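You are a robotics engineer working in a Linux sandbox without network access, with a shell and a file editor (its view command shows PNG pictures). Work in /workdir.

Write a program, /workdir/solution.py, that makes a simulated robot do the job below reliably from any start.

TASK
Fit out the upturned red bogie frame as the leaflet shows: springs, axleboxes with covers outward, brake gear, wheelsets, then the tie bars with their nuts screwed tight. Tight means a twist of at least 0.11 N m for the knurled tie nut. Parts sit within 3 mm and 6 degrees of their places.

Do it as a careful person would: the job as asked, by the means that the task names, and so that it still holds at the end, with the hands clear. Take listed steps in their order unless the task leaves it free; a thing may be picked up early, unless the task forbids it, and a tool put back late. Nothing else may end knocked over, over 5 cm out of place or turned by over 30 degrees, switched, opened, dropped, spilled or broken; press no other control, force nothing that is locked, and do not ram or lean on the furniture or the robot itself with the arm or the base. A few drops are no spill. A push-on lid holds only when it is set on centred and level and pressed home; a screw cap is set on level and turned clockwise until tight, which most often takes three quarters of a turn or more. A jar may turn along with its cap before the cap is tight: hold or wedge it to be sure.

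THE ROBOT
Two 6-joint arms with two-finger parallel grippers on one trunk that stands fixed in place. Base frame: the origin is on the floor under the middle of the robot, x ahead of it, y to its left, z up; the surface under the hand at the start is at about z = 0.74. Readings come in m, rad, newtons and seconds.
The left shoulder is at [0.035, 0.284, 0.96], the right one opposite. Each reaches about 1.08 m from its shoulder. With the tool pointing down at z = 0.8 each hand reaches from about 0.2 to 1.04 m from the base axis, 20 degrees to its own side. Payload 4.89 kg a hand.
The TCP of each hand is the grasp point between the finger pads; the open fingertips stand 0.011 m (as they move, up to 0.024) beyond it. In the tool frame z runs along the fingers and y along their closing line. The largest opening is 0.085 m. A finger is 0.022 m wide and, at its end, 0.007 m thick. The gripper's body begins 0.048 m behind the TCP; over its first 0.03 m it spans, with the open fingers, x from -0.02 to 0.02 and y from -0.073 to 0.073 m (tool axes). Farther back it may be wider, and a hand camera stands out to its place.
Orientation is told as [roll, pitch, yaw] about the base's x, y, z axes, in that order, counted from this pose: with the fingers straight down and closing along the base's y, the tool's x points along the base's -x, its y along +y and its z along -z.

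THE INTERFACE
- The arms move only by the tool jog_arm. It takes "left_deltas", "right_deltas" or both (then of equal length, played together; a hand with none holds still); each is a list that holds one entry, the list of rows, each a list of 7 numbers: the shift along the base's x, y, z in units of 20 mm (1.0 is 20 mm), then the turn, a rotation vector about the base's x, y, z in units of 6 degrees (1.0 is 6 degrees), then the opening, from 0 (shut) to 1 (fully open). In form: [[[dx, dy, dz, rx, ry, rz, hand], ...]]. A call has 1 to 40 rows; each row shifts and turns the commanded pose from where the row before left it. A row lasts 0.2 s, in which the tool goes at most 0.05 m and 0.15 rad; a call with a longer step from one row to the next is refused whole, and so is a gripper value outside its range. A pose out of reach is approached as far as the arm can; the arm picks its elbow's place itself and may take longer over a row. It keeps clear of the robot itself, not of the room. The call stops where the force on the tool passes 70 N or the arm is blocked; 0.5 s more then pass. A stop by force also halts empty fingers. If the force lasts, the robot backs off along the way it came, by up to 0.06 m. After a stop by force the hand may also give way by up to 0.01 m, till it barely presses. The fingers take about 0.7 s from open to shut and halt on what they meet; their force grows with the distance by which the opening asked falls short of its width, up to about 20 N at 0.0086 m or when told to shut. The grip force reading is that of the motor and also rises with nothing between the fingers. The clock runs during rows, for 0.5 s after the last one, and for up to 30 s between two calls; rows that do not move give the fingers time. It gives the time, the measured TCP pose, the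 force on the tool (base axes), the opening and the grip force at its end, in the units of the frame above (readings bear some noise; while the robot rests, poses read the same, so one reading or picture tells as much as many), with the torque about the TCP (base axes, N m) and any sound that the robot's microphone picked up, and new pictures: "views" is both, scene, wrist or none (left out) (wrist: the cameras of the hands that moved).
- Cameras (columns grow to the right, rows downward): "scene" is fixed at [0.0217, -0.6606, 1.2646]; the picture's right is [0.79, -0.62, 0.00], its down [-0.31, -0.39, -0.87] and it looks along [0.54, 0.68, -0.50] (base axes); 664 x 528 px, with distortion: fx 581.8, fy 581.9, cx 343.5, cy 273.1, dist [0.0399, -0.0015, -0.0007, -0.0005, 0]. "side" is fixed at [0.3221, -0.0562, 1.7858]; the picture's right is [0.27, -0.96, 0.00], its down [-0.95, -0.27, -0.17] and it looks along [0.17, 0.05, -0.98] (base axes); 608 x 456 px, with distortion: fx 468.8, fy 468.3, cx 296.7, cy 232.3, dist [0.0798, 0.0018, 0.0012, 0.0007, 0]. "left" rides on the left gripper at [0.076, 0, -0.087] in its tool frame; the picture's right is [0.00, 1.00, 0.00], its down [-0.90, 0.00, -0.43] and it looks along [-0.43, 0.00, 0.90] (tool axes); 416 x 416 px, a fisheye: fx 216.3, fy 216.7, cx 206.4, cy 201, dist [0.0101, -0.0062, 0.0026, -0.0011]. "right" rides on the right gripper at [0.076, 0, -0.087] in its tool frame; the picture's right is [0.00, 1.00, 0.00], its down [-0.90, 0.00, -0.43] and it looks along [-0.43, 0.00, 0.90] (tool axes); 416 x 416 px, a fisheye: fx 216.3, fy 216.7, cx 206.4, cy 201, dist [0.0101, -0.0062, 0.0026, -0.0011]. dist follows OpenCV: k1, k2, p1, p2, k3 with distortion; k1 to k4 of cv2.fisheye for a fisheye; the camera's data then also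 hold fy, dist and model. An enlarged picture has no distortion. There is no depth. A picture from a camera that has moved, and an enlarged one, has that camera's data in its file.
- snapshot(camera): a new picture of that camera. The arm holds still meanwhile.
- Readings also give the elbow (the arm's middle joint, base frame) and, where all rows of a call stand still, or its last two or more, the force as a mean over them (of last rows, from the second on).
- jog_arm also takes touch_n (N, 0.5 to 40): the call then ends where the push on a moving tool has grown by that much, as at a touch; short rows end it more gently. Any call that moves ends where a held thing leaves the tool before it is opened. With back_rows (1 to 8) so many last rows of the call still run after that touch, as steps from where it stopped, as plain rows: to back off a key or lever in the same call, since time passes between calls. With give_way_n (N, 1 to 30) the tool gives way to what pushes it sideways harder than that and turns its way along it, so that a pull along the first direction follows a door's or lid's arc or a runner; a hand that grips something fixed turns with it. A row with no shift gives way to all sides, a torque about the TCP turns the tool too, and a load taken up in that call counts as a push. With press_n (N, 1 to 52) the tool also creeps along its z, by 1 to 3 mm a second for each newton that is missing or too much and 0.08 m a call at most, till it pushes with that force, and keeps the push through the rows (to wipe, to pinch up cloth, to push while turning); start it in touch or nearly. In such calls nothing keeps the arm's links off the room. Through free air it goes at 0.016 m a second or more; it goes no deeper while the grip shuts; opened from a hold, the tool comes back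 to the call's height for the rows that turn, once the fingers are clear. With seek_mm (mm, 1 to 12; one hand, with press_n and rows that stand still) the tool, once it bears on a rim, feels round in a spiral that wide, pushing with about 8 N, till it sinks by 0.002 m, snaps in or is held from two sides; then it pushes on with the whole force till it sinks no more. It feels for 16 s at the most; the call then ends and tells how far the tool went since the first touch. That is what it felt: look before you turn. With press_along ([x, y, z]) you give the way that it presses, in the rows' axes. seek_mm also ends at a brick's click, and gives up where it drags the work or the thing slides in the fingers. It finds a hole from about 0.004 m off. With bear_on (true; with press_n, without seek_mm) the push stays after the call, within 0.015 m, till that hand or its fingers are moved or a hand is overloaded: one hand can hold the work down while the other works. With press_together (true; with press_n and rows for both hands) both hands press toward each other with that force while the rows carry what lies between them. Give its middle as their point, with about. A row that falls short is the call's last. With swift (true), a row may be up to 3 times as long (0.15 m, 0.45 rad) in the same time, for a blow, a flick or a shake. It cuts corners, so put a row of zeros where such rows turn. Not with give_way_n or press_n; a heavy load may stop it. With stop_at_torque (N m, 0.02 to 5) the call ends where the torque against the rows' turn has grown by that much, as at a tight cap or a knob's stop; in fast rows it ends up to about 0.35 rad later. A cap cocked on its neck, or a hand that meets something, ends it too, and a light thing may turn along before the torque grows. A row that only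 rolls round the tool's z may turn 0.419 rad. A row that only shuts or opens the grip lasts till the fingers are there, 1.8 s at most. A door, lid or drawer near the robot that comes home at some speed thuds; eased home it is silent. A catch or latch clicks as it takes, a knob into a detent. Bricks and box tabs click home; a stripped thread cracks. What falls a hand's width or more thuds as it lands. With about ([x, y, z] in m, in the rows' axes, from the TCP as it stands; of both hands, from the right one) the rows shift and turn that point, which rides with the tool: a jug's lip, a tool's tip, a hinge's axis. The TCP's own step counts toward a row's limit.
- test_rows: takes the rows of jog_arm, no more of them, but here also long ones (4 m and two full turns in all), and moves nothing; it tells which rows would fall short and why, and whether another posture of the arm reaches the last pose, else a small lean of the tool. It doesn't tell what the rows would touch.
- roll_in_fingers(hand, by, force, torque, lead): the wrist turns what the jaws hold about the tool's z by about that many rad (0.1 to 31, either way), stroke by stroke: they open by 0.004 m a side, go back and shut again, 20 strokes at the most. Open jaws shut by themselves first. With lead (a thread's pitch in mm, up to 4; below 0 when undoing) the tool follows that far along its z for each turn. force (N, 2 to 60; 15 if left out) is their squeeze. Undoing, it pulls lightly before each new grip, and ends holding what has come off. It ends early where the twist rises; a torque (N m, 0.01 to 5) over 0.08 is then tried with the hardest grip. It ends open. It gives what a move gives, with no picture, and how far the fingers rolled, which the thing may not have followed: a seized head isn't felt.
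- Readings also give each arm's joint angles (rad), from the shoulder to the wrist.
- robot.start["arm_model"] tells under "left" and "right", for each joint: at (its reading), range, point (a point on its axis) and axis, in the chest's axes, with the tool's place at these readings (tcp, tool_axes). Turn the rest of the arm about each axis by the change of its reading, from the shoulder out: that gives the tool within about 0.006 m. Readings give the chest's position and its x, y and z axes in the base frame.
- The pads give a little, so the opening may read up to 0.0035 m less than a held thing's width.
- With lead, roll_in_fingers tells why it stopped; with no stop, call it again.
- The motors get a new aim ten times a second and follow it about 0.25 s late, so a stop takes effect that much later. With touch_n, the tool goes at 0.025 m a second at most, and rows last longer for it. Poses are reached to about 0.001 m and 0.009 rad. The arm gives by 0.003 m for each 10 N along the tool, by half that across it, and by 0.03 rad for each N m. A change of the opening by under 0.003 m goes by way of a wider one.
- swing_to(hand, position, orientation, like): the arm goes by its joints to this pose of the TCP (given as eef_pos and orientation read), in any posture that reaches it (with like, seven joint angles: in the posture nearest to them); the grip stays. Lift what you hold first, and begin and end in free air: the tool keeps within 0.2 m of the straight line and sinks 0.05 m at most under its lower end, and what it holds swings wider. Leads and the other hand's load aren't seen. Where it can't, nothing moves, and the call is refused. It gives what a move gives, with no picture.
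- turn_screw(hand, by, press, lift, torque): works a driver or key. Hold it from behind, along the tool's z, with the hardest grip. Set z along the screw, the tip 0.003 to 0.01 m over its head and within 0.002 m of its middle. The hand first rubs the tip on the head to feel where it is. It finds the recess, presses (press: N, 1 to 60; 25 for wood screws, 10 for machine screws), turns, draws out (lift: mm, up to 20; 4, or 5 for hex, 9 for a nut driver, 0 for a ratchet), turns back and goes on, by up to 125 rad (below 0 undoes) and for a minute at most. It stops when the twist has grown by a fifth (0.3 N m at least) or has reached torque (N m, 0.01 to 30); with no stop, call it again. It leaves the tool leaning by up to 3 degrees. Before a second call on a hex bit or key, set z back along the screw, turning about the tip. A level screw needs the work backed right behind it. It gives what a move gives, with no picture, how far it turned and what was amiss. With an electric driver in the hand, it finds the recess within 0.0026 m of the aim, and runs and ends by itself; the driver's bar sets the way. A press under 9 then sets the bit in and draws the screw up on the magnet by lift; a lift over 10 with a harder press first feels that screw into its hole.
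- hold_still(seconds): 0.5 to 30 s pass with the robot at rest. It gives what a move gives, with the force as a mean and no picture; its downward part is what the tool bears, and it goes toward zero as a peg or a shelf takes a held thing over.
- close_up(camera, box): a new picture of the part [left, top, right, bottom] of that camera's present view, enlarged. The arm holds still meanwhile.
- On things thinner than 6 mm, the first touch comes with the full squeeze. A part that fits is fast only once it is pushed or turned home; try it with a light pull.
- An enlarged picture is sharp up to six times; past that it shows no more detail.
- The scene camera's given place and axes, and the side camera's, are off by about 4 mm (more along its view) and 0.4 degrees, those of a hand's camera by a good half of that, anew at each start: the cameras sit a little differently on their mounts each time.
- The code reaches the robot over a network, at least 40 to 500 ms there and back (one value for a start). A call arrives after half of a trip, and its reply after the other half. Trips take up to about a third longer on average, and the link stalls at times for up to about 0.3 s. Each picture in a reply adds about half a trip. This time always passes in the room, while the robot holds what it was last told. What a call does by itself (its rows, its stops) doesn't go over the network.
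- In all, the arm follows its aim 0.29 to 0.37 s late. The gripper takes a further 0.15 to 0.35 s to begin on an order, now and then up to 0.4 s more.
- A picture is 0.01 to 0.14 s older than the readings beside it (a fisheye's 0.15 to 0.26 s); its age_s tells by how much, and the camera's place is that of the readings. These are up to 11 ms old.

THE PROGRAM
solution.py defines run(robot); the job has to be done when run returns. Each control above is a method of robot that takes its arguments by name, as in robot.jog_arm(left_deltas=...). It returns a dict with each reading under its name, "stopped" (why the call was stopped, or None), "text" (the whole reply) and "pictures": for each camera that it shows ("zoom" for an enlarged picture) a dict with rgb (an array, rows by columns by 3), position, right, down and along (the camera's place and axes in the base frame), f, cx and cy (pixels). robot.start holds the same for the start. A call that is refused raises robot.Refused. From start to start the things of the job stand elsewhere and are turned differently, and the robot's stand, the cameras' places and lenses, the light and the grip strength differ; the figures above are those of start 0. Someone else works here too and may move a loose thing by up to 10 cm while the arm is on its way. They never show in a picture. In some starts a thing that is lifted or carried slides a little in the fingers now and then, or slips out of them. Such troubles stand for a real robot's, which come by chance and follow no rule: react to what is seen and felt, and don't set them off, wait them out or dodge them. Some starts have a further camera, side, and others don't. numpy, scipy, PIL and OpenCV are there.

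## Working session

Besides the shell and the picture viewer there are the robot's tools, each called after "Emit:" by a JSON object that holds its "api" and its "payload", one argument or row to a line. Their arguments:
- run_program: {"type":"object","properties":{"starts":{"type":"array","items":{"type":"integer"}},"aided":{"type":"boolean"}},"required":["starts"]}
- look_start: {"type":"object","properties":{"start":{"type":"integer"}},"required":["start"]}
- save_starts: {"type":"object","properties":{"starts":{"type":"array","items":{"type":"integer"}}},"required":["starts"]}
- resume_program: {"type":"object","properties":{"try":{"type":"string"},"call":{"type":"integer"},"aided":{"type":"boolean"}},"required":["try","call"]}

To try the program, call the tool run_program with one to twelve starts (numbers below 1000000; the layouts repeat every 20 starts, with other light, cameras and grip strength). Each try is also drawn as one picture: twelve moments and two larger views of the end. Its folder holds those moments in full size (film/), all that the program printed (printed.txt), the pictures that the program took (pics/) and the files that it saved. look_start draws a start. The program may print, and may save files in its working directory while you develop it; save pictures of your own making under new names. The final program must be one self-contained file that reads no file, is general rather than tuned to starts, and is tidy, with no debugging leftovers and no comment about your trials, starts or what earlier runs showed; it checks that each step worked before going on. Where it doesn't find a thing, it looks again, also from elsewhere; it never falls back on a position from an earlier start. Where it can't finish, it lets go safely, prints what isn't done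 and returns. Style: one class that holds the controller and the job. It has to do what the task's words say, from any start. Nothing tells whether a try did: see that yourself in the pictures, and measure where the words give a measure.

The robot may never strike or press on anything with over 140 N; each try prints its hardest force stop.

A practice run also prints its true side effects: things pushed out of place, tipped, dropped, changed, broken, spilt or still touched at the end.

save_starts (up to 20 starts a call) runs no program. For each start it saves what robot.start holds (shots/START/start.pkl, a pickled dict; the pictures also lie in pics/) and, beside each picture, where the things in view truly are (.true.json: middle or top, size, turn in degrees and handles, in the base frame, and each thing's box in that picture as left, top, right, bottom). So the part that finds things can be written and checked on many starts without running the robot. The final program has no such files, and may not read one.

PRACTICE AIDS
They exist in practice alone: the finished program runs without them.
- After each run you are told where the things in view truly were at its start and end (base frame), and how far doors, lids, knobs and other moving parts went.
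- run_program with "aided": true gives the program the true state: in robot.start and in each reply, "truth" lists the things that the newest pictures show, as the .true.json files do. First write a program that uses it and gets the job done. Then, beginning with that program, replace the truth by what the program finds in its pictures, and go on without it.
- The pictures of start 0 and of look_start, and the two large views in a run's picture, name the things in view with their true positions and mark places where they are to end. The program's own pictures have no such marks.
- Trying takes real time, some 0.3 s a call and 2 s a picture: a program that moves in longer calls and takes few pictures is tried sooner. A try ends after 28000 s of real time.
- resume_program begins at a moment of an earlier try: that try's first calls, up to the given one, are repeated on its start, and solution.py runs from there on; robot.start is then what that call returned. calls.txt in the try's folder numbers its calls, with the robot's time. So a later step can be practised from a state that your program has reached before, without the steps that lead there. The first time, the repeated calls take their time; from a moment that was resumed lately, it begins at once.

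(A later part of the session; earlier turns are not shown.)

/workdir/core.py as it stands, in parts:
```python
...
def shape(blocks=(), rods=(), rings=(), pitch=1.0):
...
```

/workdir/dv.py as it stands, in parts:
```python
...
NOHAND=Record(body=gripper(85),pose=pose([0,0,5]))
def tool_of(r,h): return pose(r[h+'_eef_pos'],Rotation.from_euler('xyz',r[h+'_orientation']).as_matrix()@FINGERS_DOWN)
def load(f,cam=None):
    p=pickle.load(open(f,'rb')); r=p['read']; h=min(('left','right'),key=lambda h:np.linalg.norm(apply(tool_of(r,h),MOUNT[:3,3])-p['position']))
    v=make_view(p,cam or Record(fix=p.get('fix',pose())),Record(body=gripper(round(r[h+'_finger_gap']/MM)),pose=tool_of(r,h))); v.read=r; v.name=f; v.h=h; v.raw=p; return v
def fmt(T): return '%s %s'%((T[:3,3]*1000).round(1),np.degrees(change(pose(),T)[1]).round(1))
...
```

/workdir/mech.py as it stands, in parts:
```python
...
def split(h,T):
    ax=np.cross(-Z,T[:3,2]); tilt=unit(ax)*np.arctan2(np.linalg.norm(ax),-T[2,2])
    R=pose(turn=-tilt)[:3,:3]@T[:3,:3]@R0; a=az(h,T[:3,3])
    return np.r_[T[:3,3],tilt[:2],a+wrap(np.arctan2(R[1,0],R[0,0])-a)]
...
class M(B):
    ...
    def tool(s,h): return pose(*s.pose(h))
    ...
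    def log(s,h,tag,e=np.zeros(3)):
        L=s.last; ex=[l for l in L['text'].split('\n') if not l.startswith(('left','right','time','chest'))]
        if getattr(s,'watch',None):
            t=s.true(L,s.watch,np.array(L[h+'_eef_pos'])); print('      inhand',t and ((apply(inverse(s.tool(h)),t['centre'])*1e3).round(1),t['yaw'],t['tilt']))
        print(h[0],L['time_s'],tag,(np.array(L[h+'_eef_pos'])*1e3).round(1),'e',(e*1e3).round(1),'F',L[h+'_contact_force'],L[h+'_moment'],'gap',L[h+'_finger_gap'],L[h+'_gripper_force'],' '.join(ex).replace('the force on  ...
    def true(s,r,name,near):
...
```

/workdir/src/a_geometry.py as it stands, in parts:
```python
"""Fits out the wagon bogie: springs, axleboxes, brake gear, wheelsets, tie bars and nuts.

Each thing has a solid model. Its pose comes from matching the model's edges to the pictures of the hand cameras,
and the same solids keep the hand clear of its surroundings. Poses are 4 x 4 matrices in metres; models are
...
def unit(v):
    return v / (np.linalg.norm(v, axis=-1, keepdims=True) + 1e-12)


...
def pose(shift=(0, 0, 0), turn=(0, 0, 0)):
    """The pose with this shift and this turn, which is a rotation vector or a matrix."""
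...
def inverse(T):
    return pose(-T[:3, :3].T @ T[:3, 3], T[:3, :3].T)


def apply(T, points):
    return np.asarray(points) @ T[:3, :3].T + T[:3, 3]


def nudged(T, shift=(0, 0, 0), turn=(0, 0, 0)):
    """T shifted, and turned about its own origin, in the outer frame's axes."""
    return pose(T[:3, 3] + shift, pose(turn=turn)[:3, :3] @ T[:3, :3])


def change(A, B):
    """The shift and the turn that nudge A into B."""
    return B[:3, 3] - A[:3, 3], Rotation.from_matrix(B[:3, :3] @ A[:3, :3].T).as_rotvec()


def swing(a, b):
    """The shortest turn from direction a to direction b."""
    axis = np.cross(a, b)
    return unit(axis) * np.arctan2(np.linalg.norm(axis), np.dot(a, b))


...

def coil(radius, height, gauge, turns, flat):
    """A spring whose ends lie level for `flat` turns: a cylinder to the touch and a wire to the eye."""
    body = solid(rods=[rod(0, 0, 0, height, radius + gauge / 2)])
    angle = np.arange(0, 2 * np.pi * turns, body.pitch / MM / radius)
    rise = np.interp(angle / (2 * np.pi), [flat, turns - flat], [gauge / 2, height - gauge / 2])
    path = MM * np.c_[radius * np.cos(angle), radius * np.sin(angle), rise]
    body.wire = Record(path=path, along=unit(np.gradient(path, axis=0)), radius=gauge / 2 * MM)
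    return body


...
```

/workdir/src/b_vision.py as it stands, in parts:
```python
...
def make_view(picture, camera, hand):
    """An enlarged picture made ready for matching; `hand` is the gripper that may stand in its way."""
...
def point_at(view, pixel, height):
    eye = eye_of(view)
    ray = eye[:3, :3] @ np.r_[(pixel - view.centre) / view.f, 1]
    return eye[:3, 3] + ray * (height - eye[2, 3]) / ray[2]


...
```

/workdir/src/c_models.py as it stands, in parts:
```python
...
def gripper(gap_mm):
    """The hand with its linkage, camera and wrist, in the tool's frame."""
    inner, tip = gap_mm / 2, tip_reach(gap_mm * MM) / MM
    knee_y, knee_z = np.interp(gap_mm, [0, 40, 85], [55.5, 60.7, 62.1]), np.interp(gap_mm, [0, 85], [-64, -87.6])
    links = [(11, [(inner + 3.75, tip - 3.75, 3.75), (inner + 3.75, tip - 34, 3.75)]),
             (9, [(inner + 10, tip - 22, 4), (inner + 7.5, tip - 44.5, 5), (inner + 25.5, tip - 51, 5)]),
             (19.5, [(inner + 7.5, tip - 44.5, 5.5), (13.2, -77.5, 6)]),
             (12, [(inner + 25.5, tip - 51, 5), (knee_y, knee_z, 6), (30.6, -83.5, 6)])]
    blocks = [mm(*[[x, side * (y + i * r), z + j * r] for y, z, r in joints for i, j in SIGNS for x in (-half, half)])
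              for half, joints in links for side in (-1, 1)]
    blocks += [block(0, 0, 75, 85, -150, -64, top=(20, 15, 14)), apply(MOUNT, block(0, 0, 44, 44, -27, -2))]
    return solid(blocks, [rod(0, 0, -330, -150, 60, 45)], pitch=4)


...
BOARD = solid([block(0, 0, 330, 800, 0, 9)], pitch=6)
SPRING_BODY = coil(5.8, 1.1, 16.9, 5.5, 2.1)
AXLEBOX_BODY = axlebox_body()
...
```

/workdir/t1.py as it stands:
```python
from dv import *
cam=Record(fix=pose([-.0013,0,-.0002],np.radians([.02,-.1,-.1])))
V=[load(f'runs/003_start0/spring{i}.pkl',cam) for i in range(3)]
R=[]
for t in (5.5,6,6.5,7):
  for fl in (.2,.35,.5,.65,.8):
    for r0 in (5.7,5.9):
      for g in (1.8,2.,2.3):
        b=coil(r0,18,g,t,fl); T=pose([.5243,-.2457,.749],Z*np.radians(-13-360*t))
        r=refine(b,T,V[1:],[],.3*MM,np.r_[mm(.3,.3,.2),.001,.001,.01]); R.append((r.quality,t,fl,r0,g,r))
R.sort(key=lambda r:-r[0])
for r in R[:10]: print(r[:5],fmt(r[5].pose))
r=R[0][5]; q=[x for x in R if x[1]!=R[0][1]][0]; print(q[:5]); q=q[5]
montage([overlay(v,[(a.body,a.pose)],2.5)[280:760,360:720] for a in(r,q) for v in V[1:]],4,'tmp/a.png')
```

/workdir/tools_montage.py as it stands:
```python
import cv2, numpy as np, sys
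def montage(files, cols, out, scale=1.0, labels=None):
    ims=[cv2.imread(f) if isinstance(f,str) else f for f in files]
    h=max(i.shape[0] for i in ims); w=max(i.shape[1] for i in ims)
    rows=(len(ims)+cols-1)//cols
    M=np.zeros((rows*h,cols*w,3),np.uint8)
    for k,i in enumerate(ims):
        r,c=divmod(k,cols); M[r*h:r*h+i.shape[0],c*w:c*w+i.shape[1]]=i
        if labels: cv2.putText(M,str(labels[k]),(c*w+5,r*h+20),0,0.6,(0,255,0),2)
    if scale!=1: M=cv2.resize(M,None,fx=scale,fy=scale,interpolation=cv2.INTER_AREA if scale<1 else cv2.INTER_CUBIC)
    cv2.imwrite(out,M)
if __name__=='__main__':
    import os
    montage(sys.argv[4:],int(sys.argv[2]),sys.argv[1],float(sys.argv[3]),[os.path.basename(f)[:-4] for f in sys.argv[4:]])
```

View /workdir/tmp/a.png

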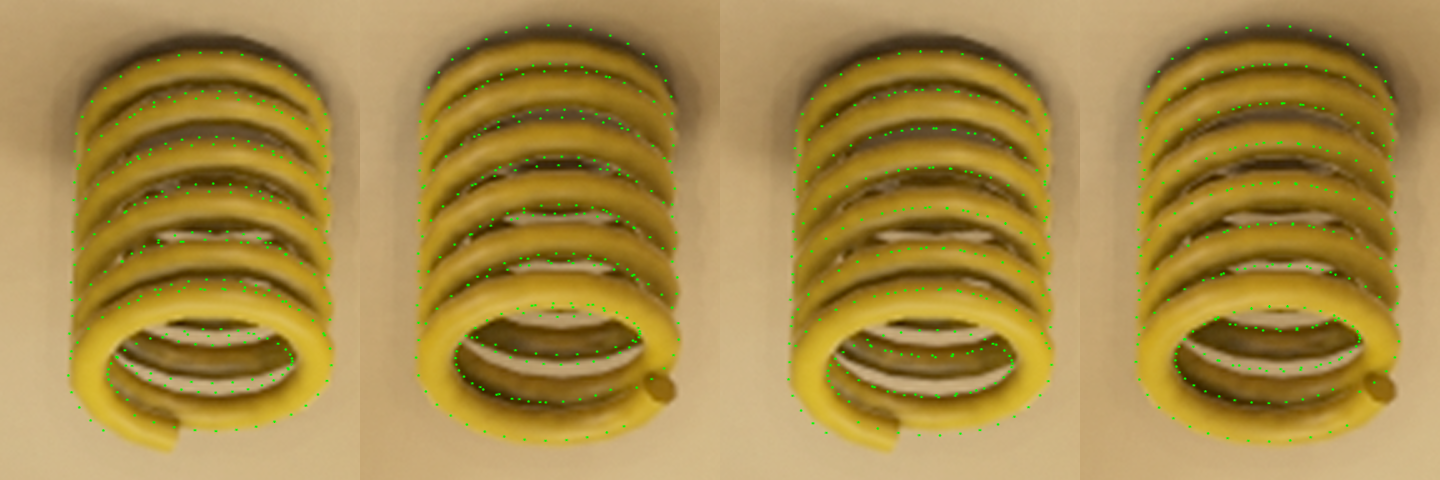

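```bash
cd /workdir && python3 - <<'E'
s=open('src/a_geometry.py').read()
s=s.replace('''def coil(radius, height, gauge, turns, flat):
    """A spring whose ends lie level for `flat` turns: a cylinder to the touch and a wire to the eye."""''','''def coil(radius, height, gauge, turns, end_rise):
    """A spring with close-wound end turns: a cylinder to the touch and a wire to the eye."""''')
s=s.replace('''    rise = np.interp(angle / (2 * np.pi), [flat, turns - flat], [gauge / 2, height - gauge / 2])
''','''    ends = gauge / 2 + np.array([0, end_rise])
    rise = np.interp(angle / (2 * np.pi), [0, 1, turns - 1, turns], np.r_[ends, height - ends[::-1]])
''')
open('src/a_geometry.py','w').write(s)
E
sed -i 's/for fl in (.2,.35,.5,.65,.8)/for fl in (1,1.2,1.4,1.6,1.8,2,2.2)/; s/for t in (5.5,6,6.5,7)/for t in (5.5,6,6.25,6.5,6.75,7)/' t1.py; python3 t1.py
```

```text
(np.float64(0.8275363462897385), 6, 1.6, 5.7, 2.0) [ 523.9 -245.8  749.2] [  0.  -0. -13.]
(np.float64(0.8240472270735548), 6.25, 1.2, 5.7, 2.0) [ 523.9 -245.8  748.9] [   0.   -0. -103.]
(np.float64(0.8231935452780952), 6, 1.8, 5.7, 2.0) [ 523.9 -245.8  749.1] [ -0.  -0. -13.]
(np.float64(0.8179348032754584), 6, 2, 5.7, 2.0) [ 523.9 -245.8  749.1] [ -0.  -0. -13.]
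(np.float64(0.8174654567591371), 6.25, 1.4, 5.7, 2.0) [ 523.9 -245.8  749. ] [   0.   -0. -103.]
(np.float64(0.8154354654963061), 5.5, 2.2, 5.7, 2.0) [ 524.  -245.7  749.3] [ -0.   0. 167.]
(np.float64(0.8154066596055816), 6, 2, 5.7, 1.8) [ 523.9 -245.8  749. ] [ -0.  -0. -13.]
(np.float64(0.8150939138118818), 6.25, 1.4, 5.9, 2.0) [ 523.9 -245.7  749. ] [   0.   -0. -103.]
(np.float64(0.8141023704717318), 6, 2.2, 5.7, 1.8) [ 523.9 -245.7  749. ] [ -0.  -0. -13.]
(np.float64(0.8140469374628684), 6, 1.2, 5.7, 2.3) [ 524.  -245.7  749.1] [  0.  -0. -13.]
(np.float64(0.8240472270735548), 6.25, 1.2, 5.7, 2.0)
```

View /workdir/tmp/a.png

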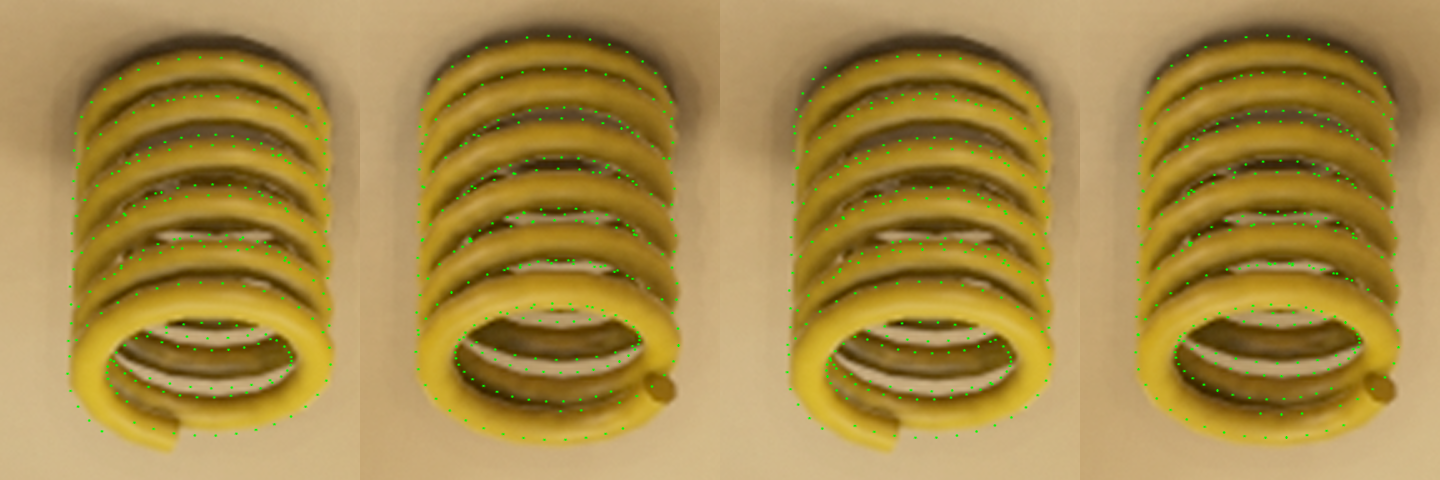

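```bash
cd /workdir && sed -i 's/coil(5.8, 1.1, 16.9, 5.5, 2.1)/coil(5.75, 18, 2, 6, 1.6)/; s/apply(MOUNT, block(0, 0, 44, 44, -27, -2))\]/block(-45, 0, 20, 40, -140, -85),\n               apply(MOUNT, block(0, 0, 30, 30, -27, -1))]/' src/c_models.py && cat > t2.py <<'E'
from dv import *
ims=[]
for f in ['1/tile_right0','2/tile_right3','5/tile_right3','6/tile_right2','7/tile_right0']:
    v=load(f'runs/007_start{f}.pkl'); L=np.log(cv2.GaussianBlur(v.rgb.astype(np.float32),(0,0),.7)+6)
    y=L[...,1]-L[...,2]; y=cv2.GaussianBlur(y,(0,0),1.5)
    g=cv2.cornerMinEigenVal(v.tone[...,2].copy(),15,ksize=3)**.5
    print(np.percentile(y,[5,50,90,99,100]).round(2),np.percentile(g,[5,50,90,99,100]).round(3))
    ims.append(np.vstack([v.rgb[...,::-1],cv2.applyColorMap(np.clip(y*200,0,255).astype(np.uint8),cv2.COLORMAP_TURBO),cv2.applyColorMap(np.clip(g*2000,0,255).astype(np.uint8),cv2.COLORMAP_TURBO)]))
montage(ims,5,'tmp/a.png',.8)
E
python3 t2.py
```

```text
[0.06 0.34 0.49 0.66 1.61] [0.004 0.007 0.022 0.204 0.438]
[0.03 0.28 0.37 0.71 1.27] [0.004 0.007 0.03  0.187 0.347]
[0.02 0.31 0.39 0.68 1.41] [0.005 0.008 0.041 0.269 0.57 ]
[0.01 0.27 0.33 0.55 0.88] [0.003 0.006 0.083 0.276 0.464]
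[0.1  0.33 0.5  0.83 1.49] [0.005 0.008 0.022 0.291 0.496]
```

View /workdir/tmp/a.png

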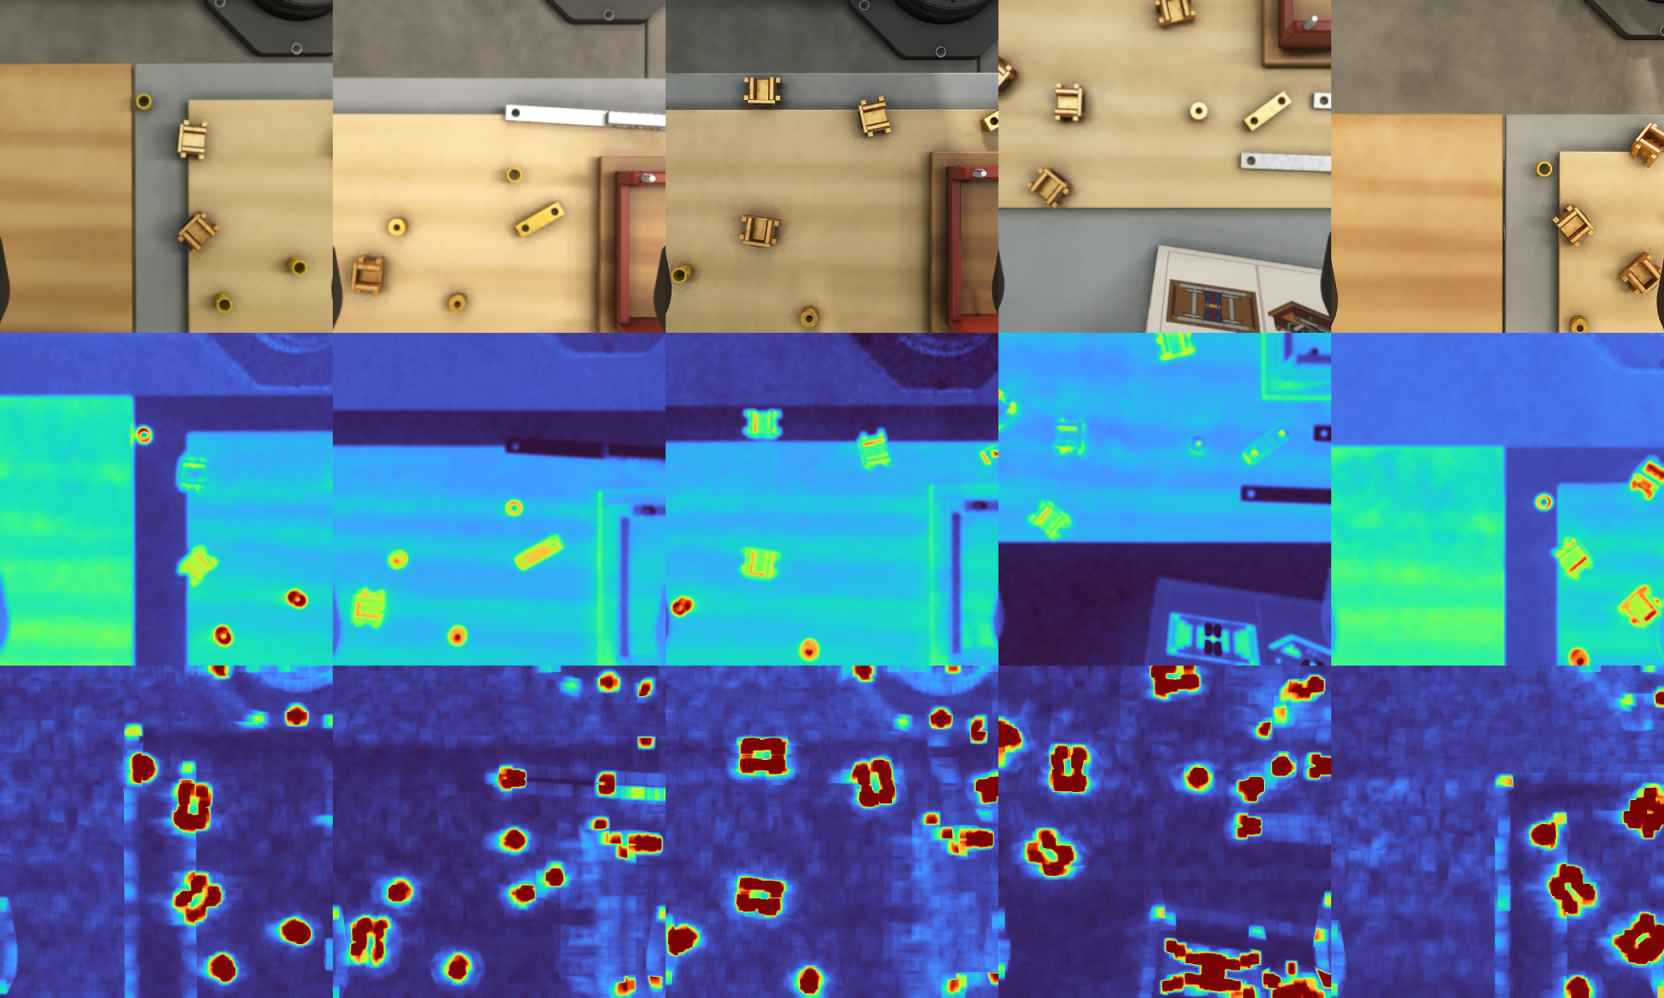

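```bash
cd /workdir
cat > src/e_arm.py <<'E'


# ---------------------------------------------------------------------------------------------------- the job

SURFACE = 0.74
TRAVEL_HEIGHT = SURFACE + 0.165


def tool_pose(values):
    """The tool's pose from its position, its lean (a level rotation vector) and its yaw."""
    return pose(values[:3], [*values[3:5], 0]) @ pose(turn=values[5] * Z) @ pose(turn=FINGERS_DOWN)


def middle_yaw(arm, position):
    """The yaw at which the last joint stands in the middle of its range."""
    x, y = position[:2] - [0.06, 0.42 * arm.side]
    return np.arctan2(y, x) + arm.side * np.arcsin(min(1, 0.134 / np.hypot(x, y)))


def tool_values(arm, T):
    lean = swing(-Z, T[:3, 2])
    level = pose(turn=-lean)[:3, :3] @ T[:3, :3] @ FINGERS_DOWN
    middle = middle_yaw(arm, T[:3, 3])
    return np.r_[T[:3, 3], lean[:2], middle + (np.arctan2(level[1, 0], level[0, 0]) - middle + np.pi) % (2 * np.pi) - np.pi]


def viewpoint(target, away, yaw=0.0, pitch=0.0, slant=CAMERA_SLANT):
    """The tool's pose whose camera sees the target from so far away, `slant` off the fingers' direction."""
    turn = pose(turn=yaw * Z) @ pose(turn=pitch * Y) @ pose(turn=FINGERS_DOWN)
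    return nudged(turn, target - apply(turn, MOUNT[:3, 3] + away * np.array([-np.sin(slant), 0, np.cos(slant)])))


def raised(T):
    return nudged(T, max(0, TRAVEL_HEIGHT - T[2, 3]) * Z)


class BogieFitter:
    """Drives both arms through the job. A step that didn't work raises RuntimeError and is tried anew."""

    def __init__(self, robot):
        self.robot = robot
        self.arms = [Record(name=name, side=side, opening=FULL_GAP, camera=Record(fix=pose()), parked=False)
                     for name, side in (("right", -1), ("left", 1))]
        self.read(robot.start)
        for arm in self.arms:
            arm.aim, arm.samples = arm.tool, 1
        self.frame = self.board = self.leaflet = None
        self.loose, self.fitted = [], []

    # ------------------------------------------------------------------------------------------------ moving

    def read(self, reply):
        for arm in self.arms:
            turn = Rotation.from_euler("xyz", reply[arm.name + "_orientation"]).as_matrix() @ FINGERS_DOWN
            arm.tool, arm.gap = pose(reply[arm.name + "_eef_pos"], turn), reply[arm.name + "_finger_gap"]
        return reply

    def move(self, arm, *goals, gap=None, stride=0.04, rest=0, **options):
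        """Takes the tool through the goals and tells whether it got there.

        The tool hunts round the commanded pose, which can't be read; `arm.aim` is a running estimate of it.
        """
        arm.opening = arm.opening if gap is None else min(gap, FULL_GAP)
        path = [arm.aim]
        for goal in goals:
            a, b = tool_values(arm, path[-1]), tool_values(arm, goal)
            shift, lean, yaw = (np.linalg.norm(v) for v in np.split(b - a, [3, 5]))
            path += [tool_pose(v) for v in np.linspace(a, b, 2 + int(max(shift / stride, (lean + yaw) / 0.145)))[1:]]
        path += [path[-1]] * rest
        for first in range(0, len(path) - 1, 40):
            leg = path[first:first + 41]
            rows = [np.r_[shift / 0.02, np.degrees(turn) / 6, arm.opening / FULL_GAP].tolist()
                    for shift, turn in map(change, leg, leg[1:])]
            stopped = self.read(self.robot.jog_arm(**{arm.name + "_deltas": [rows]}, **options))["stopped"]
            shift, turn = change(leg[-1], arm.tool)
            way = unit(change(leg[0], leg[-1])[0])
            short = way * (shift @ way) * bool(stopped)
            astray = np.linalg.norm(shift - short) > 5 * MM or np.linalg.norm(turn) > 0.03
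            arm.samples = 1 if astray else min(arm.samples + 1, 7)
            arm.aim = nudged(leg[-1], short + (shift - short) / arm.samples, turn / arm.samples)
            if stopped or astray:
                return False
        return True

    def park(self, arm):
        if not arm.parked:
            self.move(arm, raised(arm.aim), tool_pose([0.48, 0.52 * arm.side, SURFACE + 0.33, 0, 0, 0]))
            arm.parked = True

    def travel(self, arm, goal, gap=None):
        """Parks the other arm and goes to the goal over the top of the work."""
        self.park(self.arms[arm.side < 0])
        arm.parked = False
        return self.move(arm, raised(arm.aim), raised(goal), goal, gap=gap, rest=2)

    def hand_of(self, arm):
        return Record(body=gripper(round(arm.gap / MM)), pose=arm.tool)

    # ------------------------------------------------------------------------------------------------ looking

    def look(self, arm, target, half):
        """An enlarged picture of what lies within `half` of the target, from where the hand is."""
        lens = self.robot.start["pictures"][arm.name]
        *across, depth = apply(inverse(arm.tool @ MOUNT), target)
        corners = (across + np.array([[-half], [half]])) / max(depth, 0.02)
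        corners = unit(corners) * np.arctan(np.linalg.norm(corners, axis=1, keepdims=True))
        box = np.clip([lens["cx"], lens["cy"]] + lens["f"] * corners, 0, lens["rgb"].shape[1::-1])
        reply = self.robot.close_up(camera=arm.name, box=box.round().astype(int).ravel().tolist())
        return make_view(reply["pictures"]["zoom"], arm.camera, self.hand_of(arm))

    def look_from(self, arm, target, half, *stand):
        self.travel(arm, viewpoint(target, *stand), gap=FULL_GAP)
        return self.look(arm, target, half)
E
cat > dev.py <<'E'
from dv import *
class Dev(BogieFitter):
    def __init__(s,robot):
        s.out=open('log.txt','w',buffering=1); s.n=0; s.t=0; s.truth=robot.start.get('truth'); s.tag=''; super().__init__(robot)
    def log(s,*a): print('%6.1f'%s.t,*a,file=s.out)
    def read(s,r):
        s.last=r; s.t=r['time_s']; s.truth=r.get('truth') or s.truth; return super().read(r)
    def move(s,arm,*goals,**kw):
        ok=super().move(arm,*goals,**kw); f=sys._getframe(1); nm=f.f_code.co_name
        if nm=='travel': nm=f.f_back.f_code.co_name+'>'
        e=change(goals[-1] if goals else arm.aim,arm.tool); st=s.last['stopped']
        s.log('  mv',arm.name[0],nm,ok,(arm.tool[:3,3]*1e3).round(1),tool_values(arm,arm.tool)[3:].round(2),'e',(e[0]*1e3).round(1),'%.3f'%np.linalg.norm(e[1]),'gap %.1f'%(arm.gap*1e3),s.last[arm.name+'_contact_force'],'' if ok else 'TOUCH' if st and 'as much as was asked' in st else [l for l in s.last['text'].split('\n') if not l.startswith(('left_','right_','time','chest'))])
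        return ok
    def look(s,arm,target,half):
        v=super().look(arm,target,half); f=sys._getframe(1)
        while f.f_code.co_name in('look_from','<listcomp>','<genexpr>'): f=f.f_back
        s.n+=1; v.name='v%03d_%s%s'%(s.n,f.f_code.co_name,s.tag); A=v.given
        pickle.dump(dict(rgb=v.rgb,f=v.f,cx=v.centre[0],cy=v.centre[1],position=A[:3,3],right=A[:3,0],down=A[:3,1],along=A[:3,2],fix=arm.camera.fix,target=target,
             read={k:x for k,x in s.last.items() if k.startswith(('left_','right_'))}),open(v.name+'.pkl','wb'))
        s.log('  pic',v.name,v.rgb.shape[:2]); return v
E
cat > solution.py <<'E'
import sys; sys.path.insert(0,'/workdir')
from dev import *
def run(robot):
    m=Dev(robot); R,L=m.arms; tr=robot.start['truth']
    c=np.array([t for t in tr if 'frame' in t['name']][0]['centre']); c[2]=.749
    m.tag='_first'; m.look_from(R,np.array([.56,0,.78]),.27,.5,0,0,.3)
    m.tag='_leaf'; m.look_from(R,c+[.33,0,.1],.3,.5,0,-.3,.3)
    for g in ([.5,0,.78,0,0,0],[1.3,0,.8,0,0,0],[.3,0,.78,0,-.95,0]):
        sh,tu=change(R.aim,tool_pose(g)); r=robot.test_rows(right_deltas=[[np.r_[sh/.02,np.degrees(tu)/6,1].tolist()]]); m.log({k:v for k,v in r.items() if k!='truth'})
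    for arm,ys in((R,(-.4,-.2,0)),(L,(.4,.2))):
        m.tag='_cal'
        for yaw,pitch,d,off in [(0,-.2,.24,.06*arm.side),(1.5,.444,.27,-.04),(1.5,-.15,.25,.05),(-1.5,-.15,.25,-.05),(-1.5,.444,.38,0)]:
            m.look_from(arm,c+[0,off,.05],.42*d,d,yaw,pitch)
        m.tag='_tile'; tiles=[]
        for iy,y in enumerate(ys):
            for x in (-.07,.17)[::(-1)**iy]:
                p=c+[x,y,0]; tiles.append(m.look_from(arm,p,.15,.42,0,np.clip(1.5*(.6-p[0]),0,.35)))
        P=[(t['name'].split()[-1],np.array(t['centre']),max(t['size'])/2) for t in tr if (t['centre'][1]>c[1]-.01)==(arm is L) and 'frame' not in t['name']]
        for v in tiles:
            g=np.log(v.rgb.astype(np.float32)+6); y=cv2.GaussianBlur(g[...,1]-g[...,2],(0,0),4); k=cv2.cornerMinEigenVal(v.tone[...,2].copy(),15,ksize=3)**.5
            n,_,st,ce=cv2.connectedComponentsWithStats(((y>.5)&(k>.1)).astype(np.uint8))
            for u in ce[1:][st[1:,4]>40]:
                p=point_at(v,u,.752); d=p-c
                if -.19<d[0]<.3 and abs(d[1])<.48 and (abs(d[0])>.085 or abs(d[1])>.135) and all(np.linalg.norm(p-t['centre'])>.025 for t in tr) and all(np.linalg.norm(p-q[1])>.02 for q in P) and sum(q[0]=='nut' for q in P)<6: P.append(('nut',p,.01))
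        for i,(n,p,r) in enumerate(P):
            r=.08 if n=='wheelset' else r; m.tag='_%s'%n
            for yaw in (-.8,.8)[::(-1)**i]: m.look_from(arm,p,r+.025,.24+.8*r,yaw,0,.55-1.3*r)
E
```

```text
(no output)
```

Emit:
{"api": "run_program", "payload": {
  "starts": [4,5,6,7,8,13,17],
  "aided": true
}}

```text
start 4: the program ran to its end; ended at 257 s after 125 calls; force stops 0; side effects: none; picture: runs/009_start4/film.png
truly, at the start (base frame, m): bogie frame middle [0.605, 0.05, 0.791], turned -90.0 degrees; yellow coil spring middle [0.577, -0.152, 0.758], turned -54.0 degrees; bronze axlebox middle [0.637, -0.292, 0.759], turned -99.0 degrees; yellow coil spring middle [0.486, -0.3, 0.758], turned -61.0 degrees; bronze axlebox middle [0.504, -0.145, 0.759], turned 135.0 degrees; yellow coil spring middle [0.492, -0.195, 0.758], turned 112.0 degrees; bronze axlebox middle [0.69, -0.359, 0.756], turned 23.0 degrees; yellow coil spring middle [0.716, -0.138, 0.758], turned 33.0 degrees; bronze axlebox middle [0.515, -0.366, 0.755], turned -117.0 degrees; wheelset middle [0.6, 0.364, 0.78], turned -90.0 degrees; tie bar middle [0.749, 0.098, 0.757], turned -92.0 degrees; blue brake beam middle [0.714, 0.305, 0.761], turned 0.0 degrees; wheelset middle [0.6, 0.264, 0.78], turned -90.0 degrees; tie bar middle [0.841, 0.284, 0.748], turned -86.0 degrees; blue brake beam middle [0.762, 0.305, 0.761], turned 0.0 degrees; brass brake link middle [0.799, -0.104, 0.754], turned -156.0 degrees
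truly, at the end (base frame, m): bogie frame middle [0.605, 0.05, 0.791], turned -90.0 degrees; yellow coil spring middle [0.577, -0.152, 0.758], turned -54.0 degrees; bronze axlebox middle [0.637, -0.292, 0.759], turned -99.0 degrees; yellow coil spring middle [0.486, -0.3, 0.758], turned -61.0 degrees; bronze axlebox middle [0.504, -0.145, 0.759], turned 135.0 degrees; yellow coil spring middle [0.492, -0.195, 0.758], turned 112.0 degrees; bronze axlebox middle [0.69, -0.359, 0.756], turned 23.0 degrees; yellow coil spring middle [0.716, -0.138, 0.758], turned 33.0 degrees; bronze axlebox middle [0.515, -0.366, 0.755], turned -117.0 degrees; wheelset middle [0.6, 0.364, 0.78], turned -90.0 degrees; tie bar middle [0.749, 0.098, 0.757], turned -92.0 degrees; blue brake beam middle [0.714, 0.305, 0.761], turned 0.0 degrees; wheelset middle [0.6, 0.264, 0.78], turned -90.0 degrees; tie bar middle [0.841, 0.284, 0.748], turned -86.0 degrees; blue brake beam middle [0.762, 0.305, 0.761], turned 0.0 degrees; brass brake link middle [0.799, -0.104, 0.754], turned -156.0 degrees

start 5: the program ran to its end; ended at 227 s after 125 calls; force stops 0; side effects: none; picture: runs/009_start5/film.png
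truly, at the start (base frame, m): bogie frame middle [0.555, -0.05, 0.791], turned -90.0 degrees; yellow coil spring middle [0.58, -0.401, 0.758], turned 103.0 degrees; bronze axlebox middle [0.517, -0.493, 0.75], turned 166.0 degrees; yellow coil spring middle [0.498, -0.443, 0.758], turned 136.0 degrees; bronze axlebox middle [0.419, -0.33, 0.75], turned 89.0 degrees; yellow coil spring middle [0.717, -0.234, 0.758], turned 156.0 degrees; bronze axlebox middle [0.542, -0.332, 0.759], turned 82.0 degrees; yellow coil spring middle [0.721, -0.43, 0.758], turned 101.0 degrees; bronze axlebox middle [0.443, -0.232, 0.759], turned 12.0 degrees; wheelset middle [0.55, 0.264, 0.78], turned -90.0 degrees; tie bar middle [0.692, -0.05, 0.757], turned -90.0 degrees; blue brake beam middle [0.532, 0.329, 0.761], turned -99.0 degrees; wheelset middle [0.55, 0.164, 0.78], turned -90.0 degrees; tie bar middle [0.738, -0.05, 0.757], turned -90.0 degrees; blue brake beam middle [0.758, 0.104, 0.761], turned 74.0 degrees; brass brake link middle [0.439, -0.114, 0.754], turned 121.0 degrees
truly, at the end (base frame, m): bogie frame middle [0.555, -0.05, 0.791], turned -90.0 degrees; yellow coil spring middle [0.58, -0.401, 0.758], turned 103.0 degrees; bronze axlebox middle [0.517, -0.493, 0.75], turned 166.0 degrees; yellow coil spring middle [0.498, -0.443, 0.758], turned 136.0 degrees; bronze axlebox middle [0.419, -0.33, 0.75], turned 89.0 degrees; yellow coil spring middle [0.717, -0.234, 0.758], turned 156.0 degrees; bronze axlebox middle [0.542, -0.332, 0.759], turned 82.0 degrees; yellow coil spring middle [0.721, -0.43, 0.758], turned 101.0 degrees; bronze axlebox middle [0.443, -0.232, 0.759], turned 12.0 degrees; wheelset middle [0.55, 0.264, 0.78], turned -90.0 degrees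; tie bar middle [0.692, -0.05, 0.757], turned -90.0 degrees; blue brake beam middle [0.532, 0.329, 0.761], turned -99.0 degrees; wheelset middle [0.55, 0.164, 0.78], turned -90.0 degrees; tie bar middle [0.738, -0.05, 0.757], turned -90.0 degrees; blue brake beam middle [0.758, 0.104, 0.761], turned 74.0 degrees; brass brake link middle [0.439, -0.114, 0.754], turned 121.0 degrees

start 6: the program ran to its end; ended at 211 s after 125 calls; force stops 0; side effects: none; picture: runs/009_start6/film.png
truly, at the start (base frame, m): bogie frame middle [0.555, -0.05, 0.791], turned -90.0 degrees; yellow coil spring middle [0.418, -0.26, 0.749], turned -157.0 degrees; bronze axlebox middle [0.745, -0.37, 0.759], turned -129.0 degrees; yellow coil spring middle [0.446, 0.034, 0.758], turned -87.0 degrees; bronze axlebox middle [0.648, -0.419, 0.759], turned 139.0 degrees; yellow coil spring middle [0.416, -0.009, 0.749], turned -128.0 degrees; bronze axlebox middle [0.671, -0.353, 0.759], turned 178.0 degrees; yellow coil spring middle [0.42, -0.388, 0.749], turned 116.0 degrees; bronze axlebox middle [0.588, -0.26, 0.759], turned -77.0 degrees; wheelset middle [0.55, 0.264, 0.78], turned -90.0 degrees; tie bar middle [0.673, -0.017, 0.757], turned -93.0 degrees; blue brake beam middle [0.65, 0.24, 0.761], turned -173.0 degrees; wheelset middle [0.55, 0.164, 0.78], turned -90.0 degrees; tie bar middle [0.726, -0.082, 0.757], turned 88.0 degrees; blue brake beam middle [0.725, 0.233, 0.761], turned 17.0 degrees; brass brake link middle [0.678, -0.178, 0.754], turned -54.0 degrees
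truly, at the end (base frame, m): bogie frame middle [0.555, -0.05, 0.791], turned -90.0 degrees; yellow coil spring middle [0.418, -0.26, 0.749], turned -157.0 degrees; bronze axlebox middle [0.745, -0.37, 0.759], turned -129.0 degrees; yellow coil spring middle [0.446, 0.034, 0.758], turned -87.0 degrees; bronze axlebox middle [0.648, -0.419, 0.759], turned 139.0 degrees; yellow coil spring middle [0.416, -0.009, 0.749], turned -128.0 degrees; bronze axlebox middle [0.671, -0.353, 0.759], turned 178.0 degrees; yellow coil spring middle [0.42, -0.388, 0.749], turned 116.0 degrees; bronze axlebox middle [0.588, -0.26, 0.759], turned -77.0 degrees; wheelset middle [0.55, 0.264, 0.78], turned -90.0 degrees; tie bar middle [0.673, -0.017, 0.757], turned -93.0 degrees; blue brake beam middle [0.65, 0.24, 0.761], turned -173.0 degrees; wheelset middle [0.55, 0.164, 0.78], turned -90.0 degrees; tie bar middle [0.726, -0.082, 0.757], turned 88.0 degrees; blue brake beam middle [0.725, 0.233, 0.761], turned 17.0 degrees; brass brake link middle [0.678, -0.178, 0.754], turned -54.0 degrees

start 7: the program ran to its end; ended at 224 s after 133 calls; force stops 0; side effects: none; picture: runs/009_start7/film.png
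truly, at the start (base frame, m): bogie frame middle [0.622, 0.034, 0.791], turned -107.0 degrees; yellow coil spring middle [0.82, -0.368, 0.749], turned -30.0 degrees; bronze axlebox middle [0.6, -0.339, 0.759], turned -140.0 degrees; yellow coil spring middle [0.779, -0.37, 0.749], turned -84.0 degrees; bronze axlebox middle [0.878, -0.237, 0.755], turned -118.0 degrees; yellow coil spring middle [0.551, -0.364, 0.749], turned -3.0 degrees; bronze axlebox middle [0.644, -0.278, 0.759], turned 131.0 degrees; yellow coil spring middle [0.595, -0.24, 0.758], turned -74.0 degrees; bronze axlebox middle [0.529, -0.27, 0.757], turned -44.0 degrees; wheelset middle [0.65, 0.364, 0.78], turned -90.0 degrees; tie bar middle [0.792, 0.05, 0.757], turned -90.0 degrees; blue brake beam middle [0.524, 0.27, 0.758], turned -168.0 degrees; wheelset middle [0.65, 0.264, 0.78], turned -90.0 degrees; tie bar middle [0.838, 0.05, 0.757], turned -90.0 degrees; blue brake beam middle [0.655, 0.44, 0.761], turned -88.0 degrees; brass brake link middle [0.717, -0.227, 0.754], turned 101.0 degrees
truly, at the end (base frame, m): bogie frame middle [0.622, 0.034, 0.791], turned -107.0 degrees; yellow coil spring middle [0.82, -0.368, 0.749], turned -30.0 degrees; bronze axlebox middle [0.6, -0.339, 0.759], turned -140.0 degrees; yellow coil spring middle [0.779, -0.37, 0.749], turned -84.0 degrees; bronze axlebox middle [0.878, -0.237, 0.755], turned -118.0 degrees; yellow coil spring middle [0.551, -0.364, 0.749], turned -3.0 degrees; bronze axlebox middle [0.644, -0.278, 0.759], turned 131.0 degrees; yellow coil spring middle [0.595, -0.24, 0.758], turned -74.0 degrees; bronze axlebox middle [0.529, -0.27, 0.757], turned -44.0 degrees; wheelset middle [0.65, 0.364, 0.78], turned -90.0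 degrees; tie bar middle [0.792, 0.05, 0.757], turned -90.0 degrees; blue brake beam middle [0.524, 0.27, 0.758], turned -168.0 degrees; wheelset middle [0.65, 0.264, 0.78], turned -90.0 degrees; tie bar middle [0.838, 0.05, 0.757], turned -90.0 degrees; blue brake beam middle [0.655, 0.44, 0.761], turned -88.0 degrees; brass brake link middle [0.717, -0.227, 0.754], turned 101.0 degrees

start 8: the program ran to its end; ended at 254 s after 125 calls; force stops 0; side effects: none; picture: runs/009_start8/film.png
truly, at the start (base frame, m): bogie frame middle [0.555, 0.0, 0.791], turned -90.0 degrees; yellow coil spring middle [0.783, -0.158, 0.749], turned -25.0 degrees; bronze axlebox middle [0.436, 0.097, 0.759], turned -54.0 degrees; yellow coil spring middle [0.418, -0.322, 0.746], turned -91.0 degrees; bronze axlebox middle [0.73, -0.162, 0.759], turned 109.0 degrees; yellow coil spring middle [0.658, -0.115, 0.758], turned -75.0 degrees; bronze axlebox middle [0.543, -0.369, 0.759], turned 108.0 degrees; yellow coil spring middle [0.42, -0.187, 0.749], turned -39.0 degrees; bronze axlebox middle [0.429, -0.09, 0.757], turned -125.0 degrees; wheelset middle [0.55, 0.314, 0.78], turned -90.0 degrees; tie bar middle [0.692, 0.0, 0.757], turned -90.0 degrees; blue brake beam middle [0.676, 0.357, 0.761], turned 174.0 degrees; wheelset middle [0.55, 0.214, 0.78], turned -90.0 degrees; tie bar middle [0.738, 0.0, 0.757], turned -90.0 degrees; blue brake beam middle [0.768, 0.281, 0.761], turned -127.0 degrees; brass brake link middle [0.822, -0.296, 0.745], turned 7.0 degrees
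truly, at the end (base frame, m): bogie frame middle [0.555, 0.0, 0.791], turned -90.0 degrees; yellow coil spring middle [0.783, -0.158, 0.749], turned -25.0 degrees; bronze axlebox middle [0.436, 0.097, 0.759], turned -54.0 degrees; yellow coil spring middle [0.418, -0.322, 0.746], turned -91.0 degrees; bronze axlebox middle [0.73, -0.162, 0.759], turned 109.0 degrees; yellow coil spring middle [0.658, -0.115, 0.758], turned -75.0 degrees; bronze axlebox middle [0.543, -0.369, 0.759], turned 108.0 degrees; yellow coil spring middle [0.42, -0.187, 0.749], turned -39.0 degrees; bronze axlebox middle [0.429, -0.09, 0.757], turned -125.0 degrees; wheelset middle [0.55, 0.314, 0.78], turned -90.0 degrees; tie bar middle [0.692, 0.0, 0.757], turned -90.0 degrees; blue brake beam middle [0.676, 0.357, 0.761], turned 174.0 degrees; wheelset middle [0.55, 0.214, 0.78], turned -90.0 degrees; tie bar middle [0.738, 0.0, 0.757], turned -90.0 degrees; blue brake beam middle [0.768, 0.281, 0.761], turned -127.0 degrees; brass brake link middle [0.822, -0.296, 0.745], turned 7.0 degrees

start 13: the program ran to its end; ended at 226 s after 125 calls; force stops 0; side effects: none; picture: runs/009_start13/film.png
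truly, at the start (base frame, m): bogie frame middle [0.626, 0.043, 0.791], turned 87.0 degrees; yellow coil spring middle [0.55, -0.199, 0.758], turned 131.0 degrees; bronze axlebox middle [0.634, -0.332, 0.759], turned 11.0 degrees; yellow coil spring middle [0.586, -0.282, 0.758], turned 98.0 degrees; bronze axlebox middle [0.559, -0.369, 0.75], turned -33.0 degrees; yellow coil spring middle [0.527, -0.31, 0.749], turned 107.0 degrees; bronze axlebox middle [0.716, -0.231, 0.759], turned 14.0 degrees; yellow coil spring middle [0.724, -0.31, 0.758], turned -111.0 degrees; bronze axlebox middle [0.521, -0.132, 0.754], turned -117.0 degrees; wheelset middle [0.65, 0.364, 0.78], turned -90.0 degrees; tie bar middle [0.792, 0.05, 0.757], turned -90.0 degrees; blue brake beam middle [0.826, 0.235, 0.761], turned -99.0 degrees; wheelset middle [0.65, 0.264, 0.78], turned -90.0 degrees; tie bar middle [0.904, 0.004, 0.748], turned 91.0 degrees; blue brake beam middle [0.821, 0.332, 0.761], turned -27.0 degrees; brass brake link middle [0.872, -0.297, 0.752], turned -138.0 degrees
truly, at the end (base frame, m): bogie frame middle [0.626, 0.043, 0.791], turned 87.0 degrees; yellow coil spring middle [0.55, -0.199, 0.758], turned 131.0 degrees; bronze axlebox middle [0.634, -0.332, 0.759], turned 11.0 degrees; yellow coil spring middle [0.586, -0.282, 0.758], turned 98.0 degrees; bronze axlebox middle [0.559, -0.369, 0.75], turned -33.0 degrees; yellow coil spring middle [0.527, -0.31, 0.749], turned 107.0 degrees; bronze axlebox middle [0.716, -0.231, 0.759], turned 14.0 degrees; yellow coil spring middle [0.724, -0.31, 0.758], turned -111.0 degrees; bronze axlebox middle [0.521, -0.132, 0.754], turned -117.0 degrees; wheelset middle [0.65, 0.364, 0.78], turned -90.0 degrees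; tie bar middle [0.792, 0.05, 0.757], turned -90.0 degrees; blue brake beam middle [0.826, 0.235, 0.761], turned -99.0 degrees; wheelset middle [0.65, 0.264, 0.78], turned -90.0 degrees; tie bar middle [0.904, 0.004, 0.748], turned 91.0 degrees; blue brake beam middle [0.821, 0.332, 0.761], turned -27.0 degrees; brass brake link middle [0.872, -0.297, 0.752], turned -138.0 degrees

start 17: the program ran to its end; ended at 247 s after 125 calls; force stops 0; side effects: none; picture: runs/009_start17/film.png
truly, at the start (base frame, m): bogie frame middle [0.505, 0.05, 0.791], turned -90.0 degrees; yellow coil spring middle [0.417, -0.292, 0.758], turned 174.0 degrees; bronze axlebox middle [0.626, -0.172, 0.759], turned 5.0 degrees; yellow coil spring middle [0.676, -0.228, 0.758], turned -111.0 degrees; bronze axlebox middle [0.491, -0.368, 0.754], turned -37.0 degrees; yellow coil spring middle [0.383, -0.357, 0.749], turned 153.0 degrees; bronze axlebox middle [0.722, -0.272, 0.757], turned 1.0 degrees; yellow coil spring middle [0.434, -0.208, 0.758], turned 101.0 degrees; bronze axlebox middle [0.531, -0.245, 0.759], turned -2.0 degrees; wheelset middle [0.5, 0.364, 0.78], turned -90.0 degrees; tie bar middle [0.632, 0.113, 0.757], turned 82.0 degrees; blue brake beam middle [0.614, 0.305, 0.761], turned 0.0 degrees; wheelset middle [0.5, 0.264, 0.78], turned -90.0 degrees; tie bar middle [0.688, 0.05, 0.757], turned -90.0 degrees; blue brake beam middle [0.765, 0.027, 0.752], turned -7.0 degrees; brass brake link middle [0.673, -0.361, 0.751], turned 44.0 degrees
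truly, at the end (base frame, m): bogie frame middle [0.505, 0.05, 0.791], turned -90.0 degrees; yellow coil spring middle [0.417, -0.292, 0.758], turned 174.0 degrees; bronze axlebox middle [0.626, -0.172, 0.759], turned 5.0 degrees; yellow coil spring middle [0.676, -0.228, 0.758], turned -111.0 degrees; bronze axlebox middle [0.491, -0.368, 0.754], turned -37.0 degrees; yellow coil spring middle [0.383, -0.357, 0.749], turned 153.0 degrees; bronze axlebox middle [0.722, -0.272, 0.757], turned 1.0 degrees; yellow coil spring middle [0.434, -0.208, 0.758], turned 101.0 degrees; bronze axlebox middle [0.531, -0.245, 0.759], turned -2.0 degrees; wheelset middle [0.5, 0.364, 0.78], turned -90.0 degrees; tie bar middle [0.632, 0.113, 0.757], turned 82.0 degrees; blue brake beam middle [0.614, 0.305, 0.761], turned 0.0 degrees; wheelset middle [0.5, 0.264, 0.78], turned -90.0 degrees; tie bar middle [0.688, 0.05, 0.757], turned -90.0 degrees; blue brake beam middle [0.765, 0.027, 0.752], turned -7.0 degrees; brass brake link middle [0.673, -0.361, 0.751], turned 44.0 degrees
```

```bash
cd /workdir; grep -h "{'" runs/009_start17/log.txt | cut -c1-900; grep False runs/009_start*/log.txt | cut -c1-330 | head; ls runs/009_start17 | head -20 | tr '\n' ' '; cat > t3.py <<'E'
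from dv import *
ims=[load(f).rgb[...,::-1] for k in('first','leaf') for s in(5,6,7,17) for f in glob.glob(f'runs/009_start{s}/*{k}.pkl')]
montage(ims,4,'tmp/a.png')
E
python3 t3.py
```

```text
  10.3 {'stopped': None, 'text': 'every row is in reach', 'every row is in reach': '', 'pictures': {}}
  10.3 {'stopped': None, 'text': 'right hand would fall short: row 1 (row 1: joint 3 at its end (1 is at the shoulder); short by 0.55 m and 0.227 rad; no clear posture reaches the last pose from here)', 'right hand would fall short': 'row 1 (row 1: joint 3 at its end (1 is at the shoulder); short by 0.55 m and 0.227 rad; no clear posture reaches the last pose from here)', 'pictures': {}}
  10.3 {'stopped': None, 'text': "right hand would fall short: row 1 (row 1: the arm would meet the robot's body; short by 0.011 m and 0.017 rad; no clear posture reaches the last pose from here; it does with the tool turned by [-0.297, 0.0, -0.419] rad about the base axes)", 'right hand would fall short': "row 1 (row 1: the arm would meet the robot's body; short by 0.011 m and 0.017 rad; no clear posture reaches the last pose from here; it does with the tool turned by [-0.297, 0.0, -0.419] rad about the base axes)", 'pictures': {}}
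runs/009_start13/log.txt: 110.4   mv r look_from> False [829.7  28.7 961.4] [ 0.  -0.  -0.8] e [-37.3 -13.4  -8.9] 0.005 gap 85.3 [-0.1, -0.7, -0.3] ['right hand out of reach, approached as far as the arm can: row 12 (row 12: joint 3 at its end (1 is at the shoulder); short by 0.04 m and 0.0 rad)', "right joints allow a turn abo
runs/009_start13/log.txt: 113.3   mv r look_from> False [851.  -10.5 966.2] [ 0.   -0.01  0.2 ] e [-16.   23.6  -4.1] 0.601 gap 85.3 [-0.2, 0.7, -0.2] ['right hand out of reach, approached as far as the arm can: row 9 (row 9: joint 3 at its end (1 is at the shoulder); short by 0.004 m and 0.07 rad)', "right joints allow a turn a
calls.txt film film.png log.txt pics printed.txt solution.py v001_run_first.pkl v002_run_leaf.pkl v003_run_cal.pkl v004_run_cal.pkl v005_run_cal.pkl v006_run_cal.pkl v007_run_cal.pkl v008_run_tile.pkl v009_run_tile.pkl v010_run_tile.pkl v011_run_tile.pkl v012_run_tile.pkl v013_run_tile.pkl 
```

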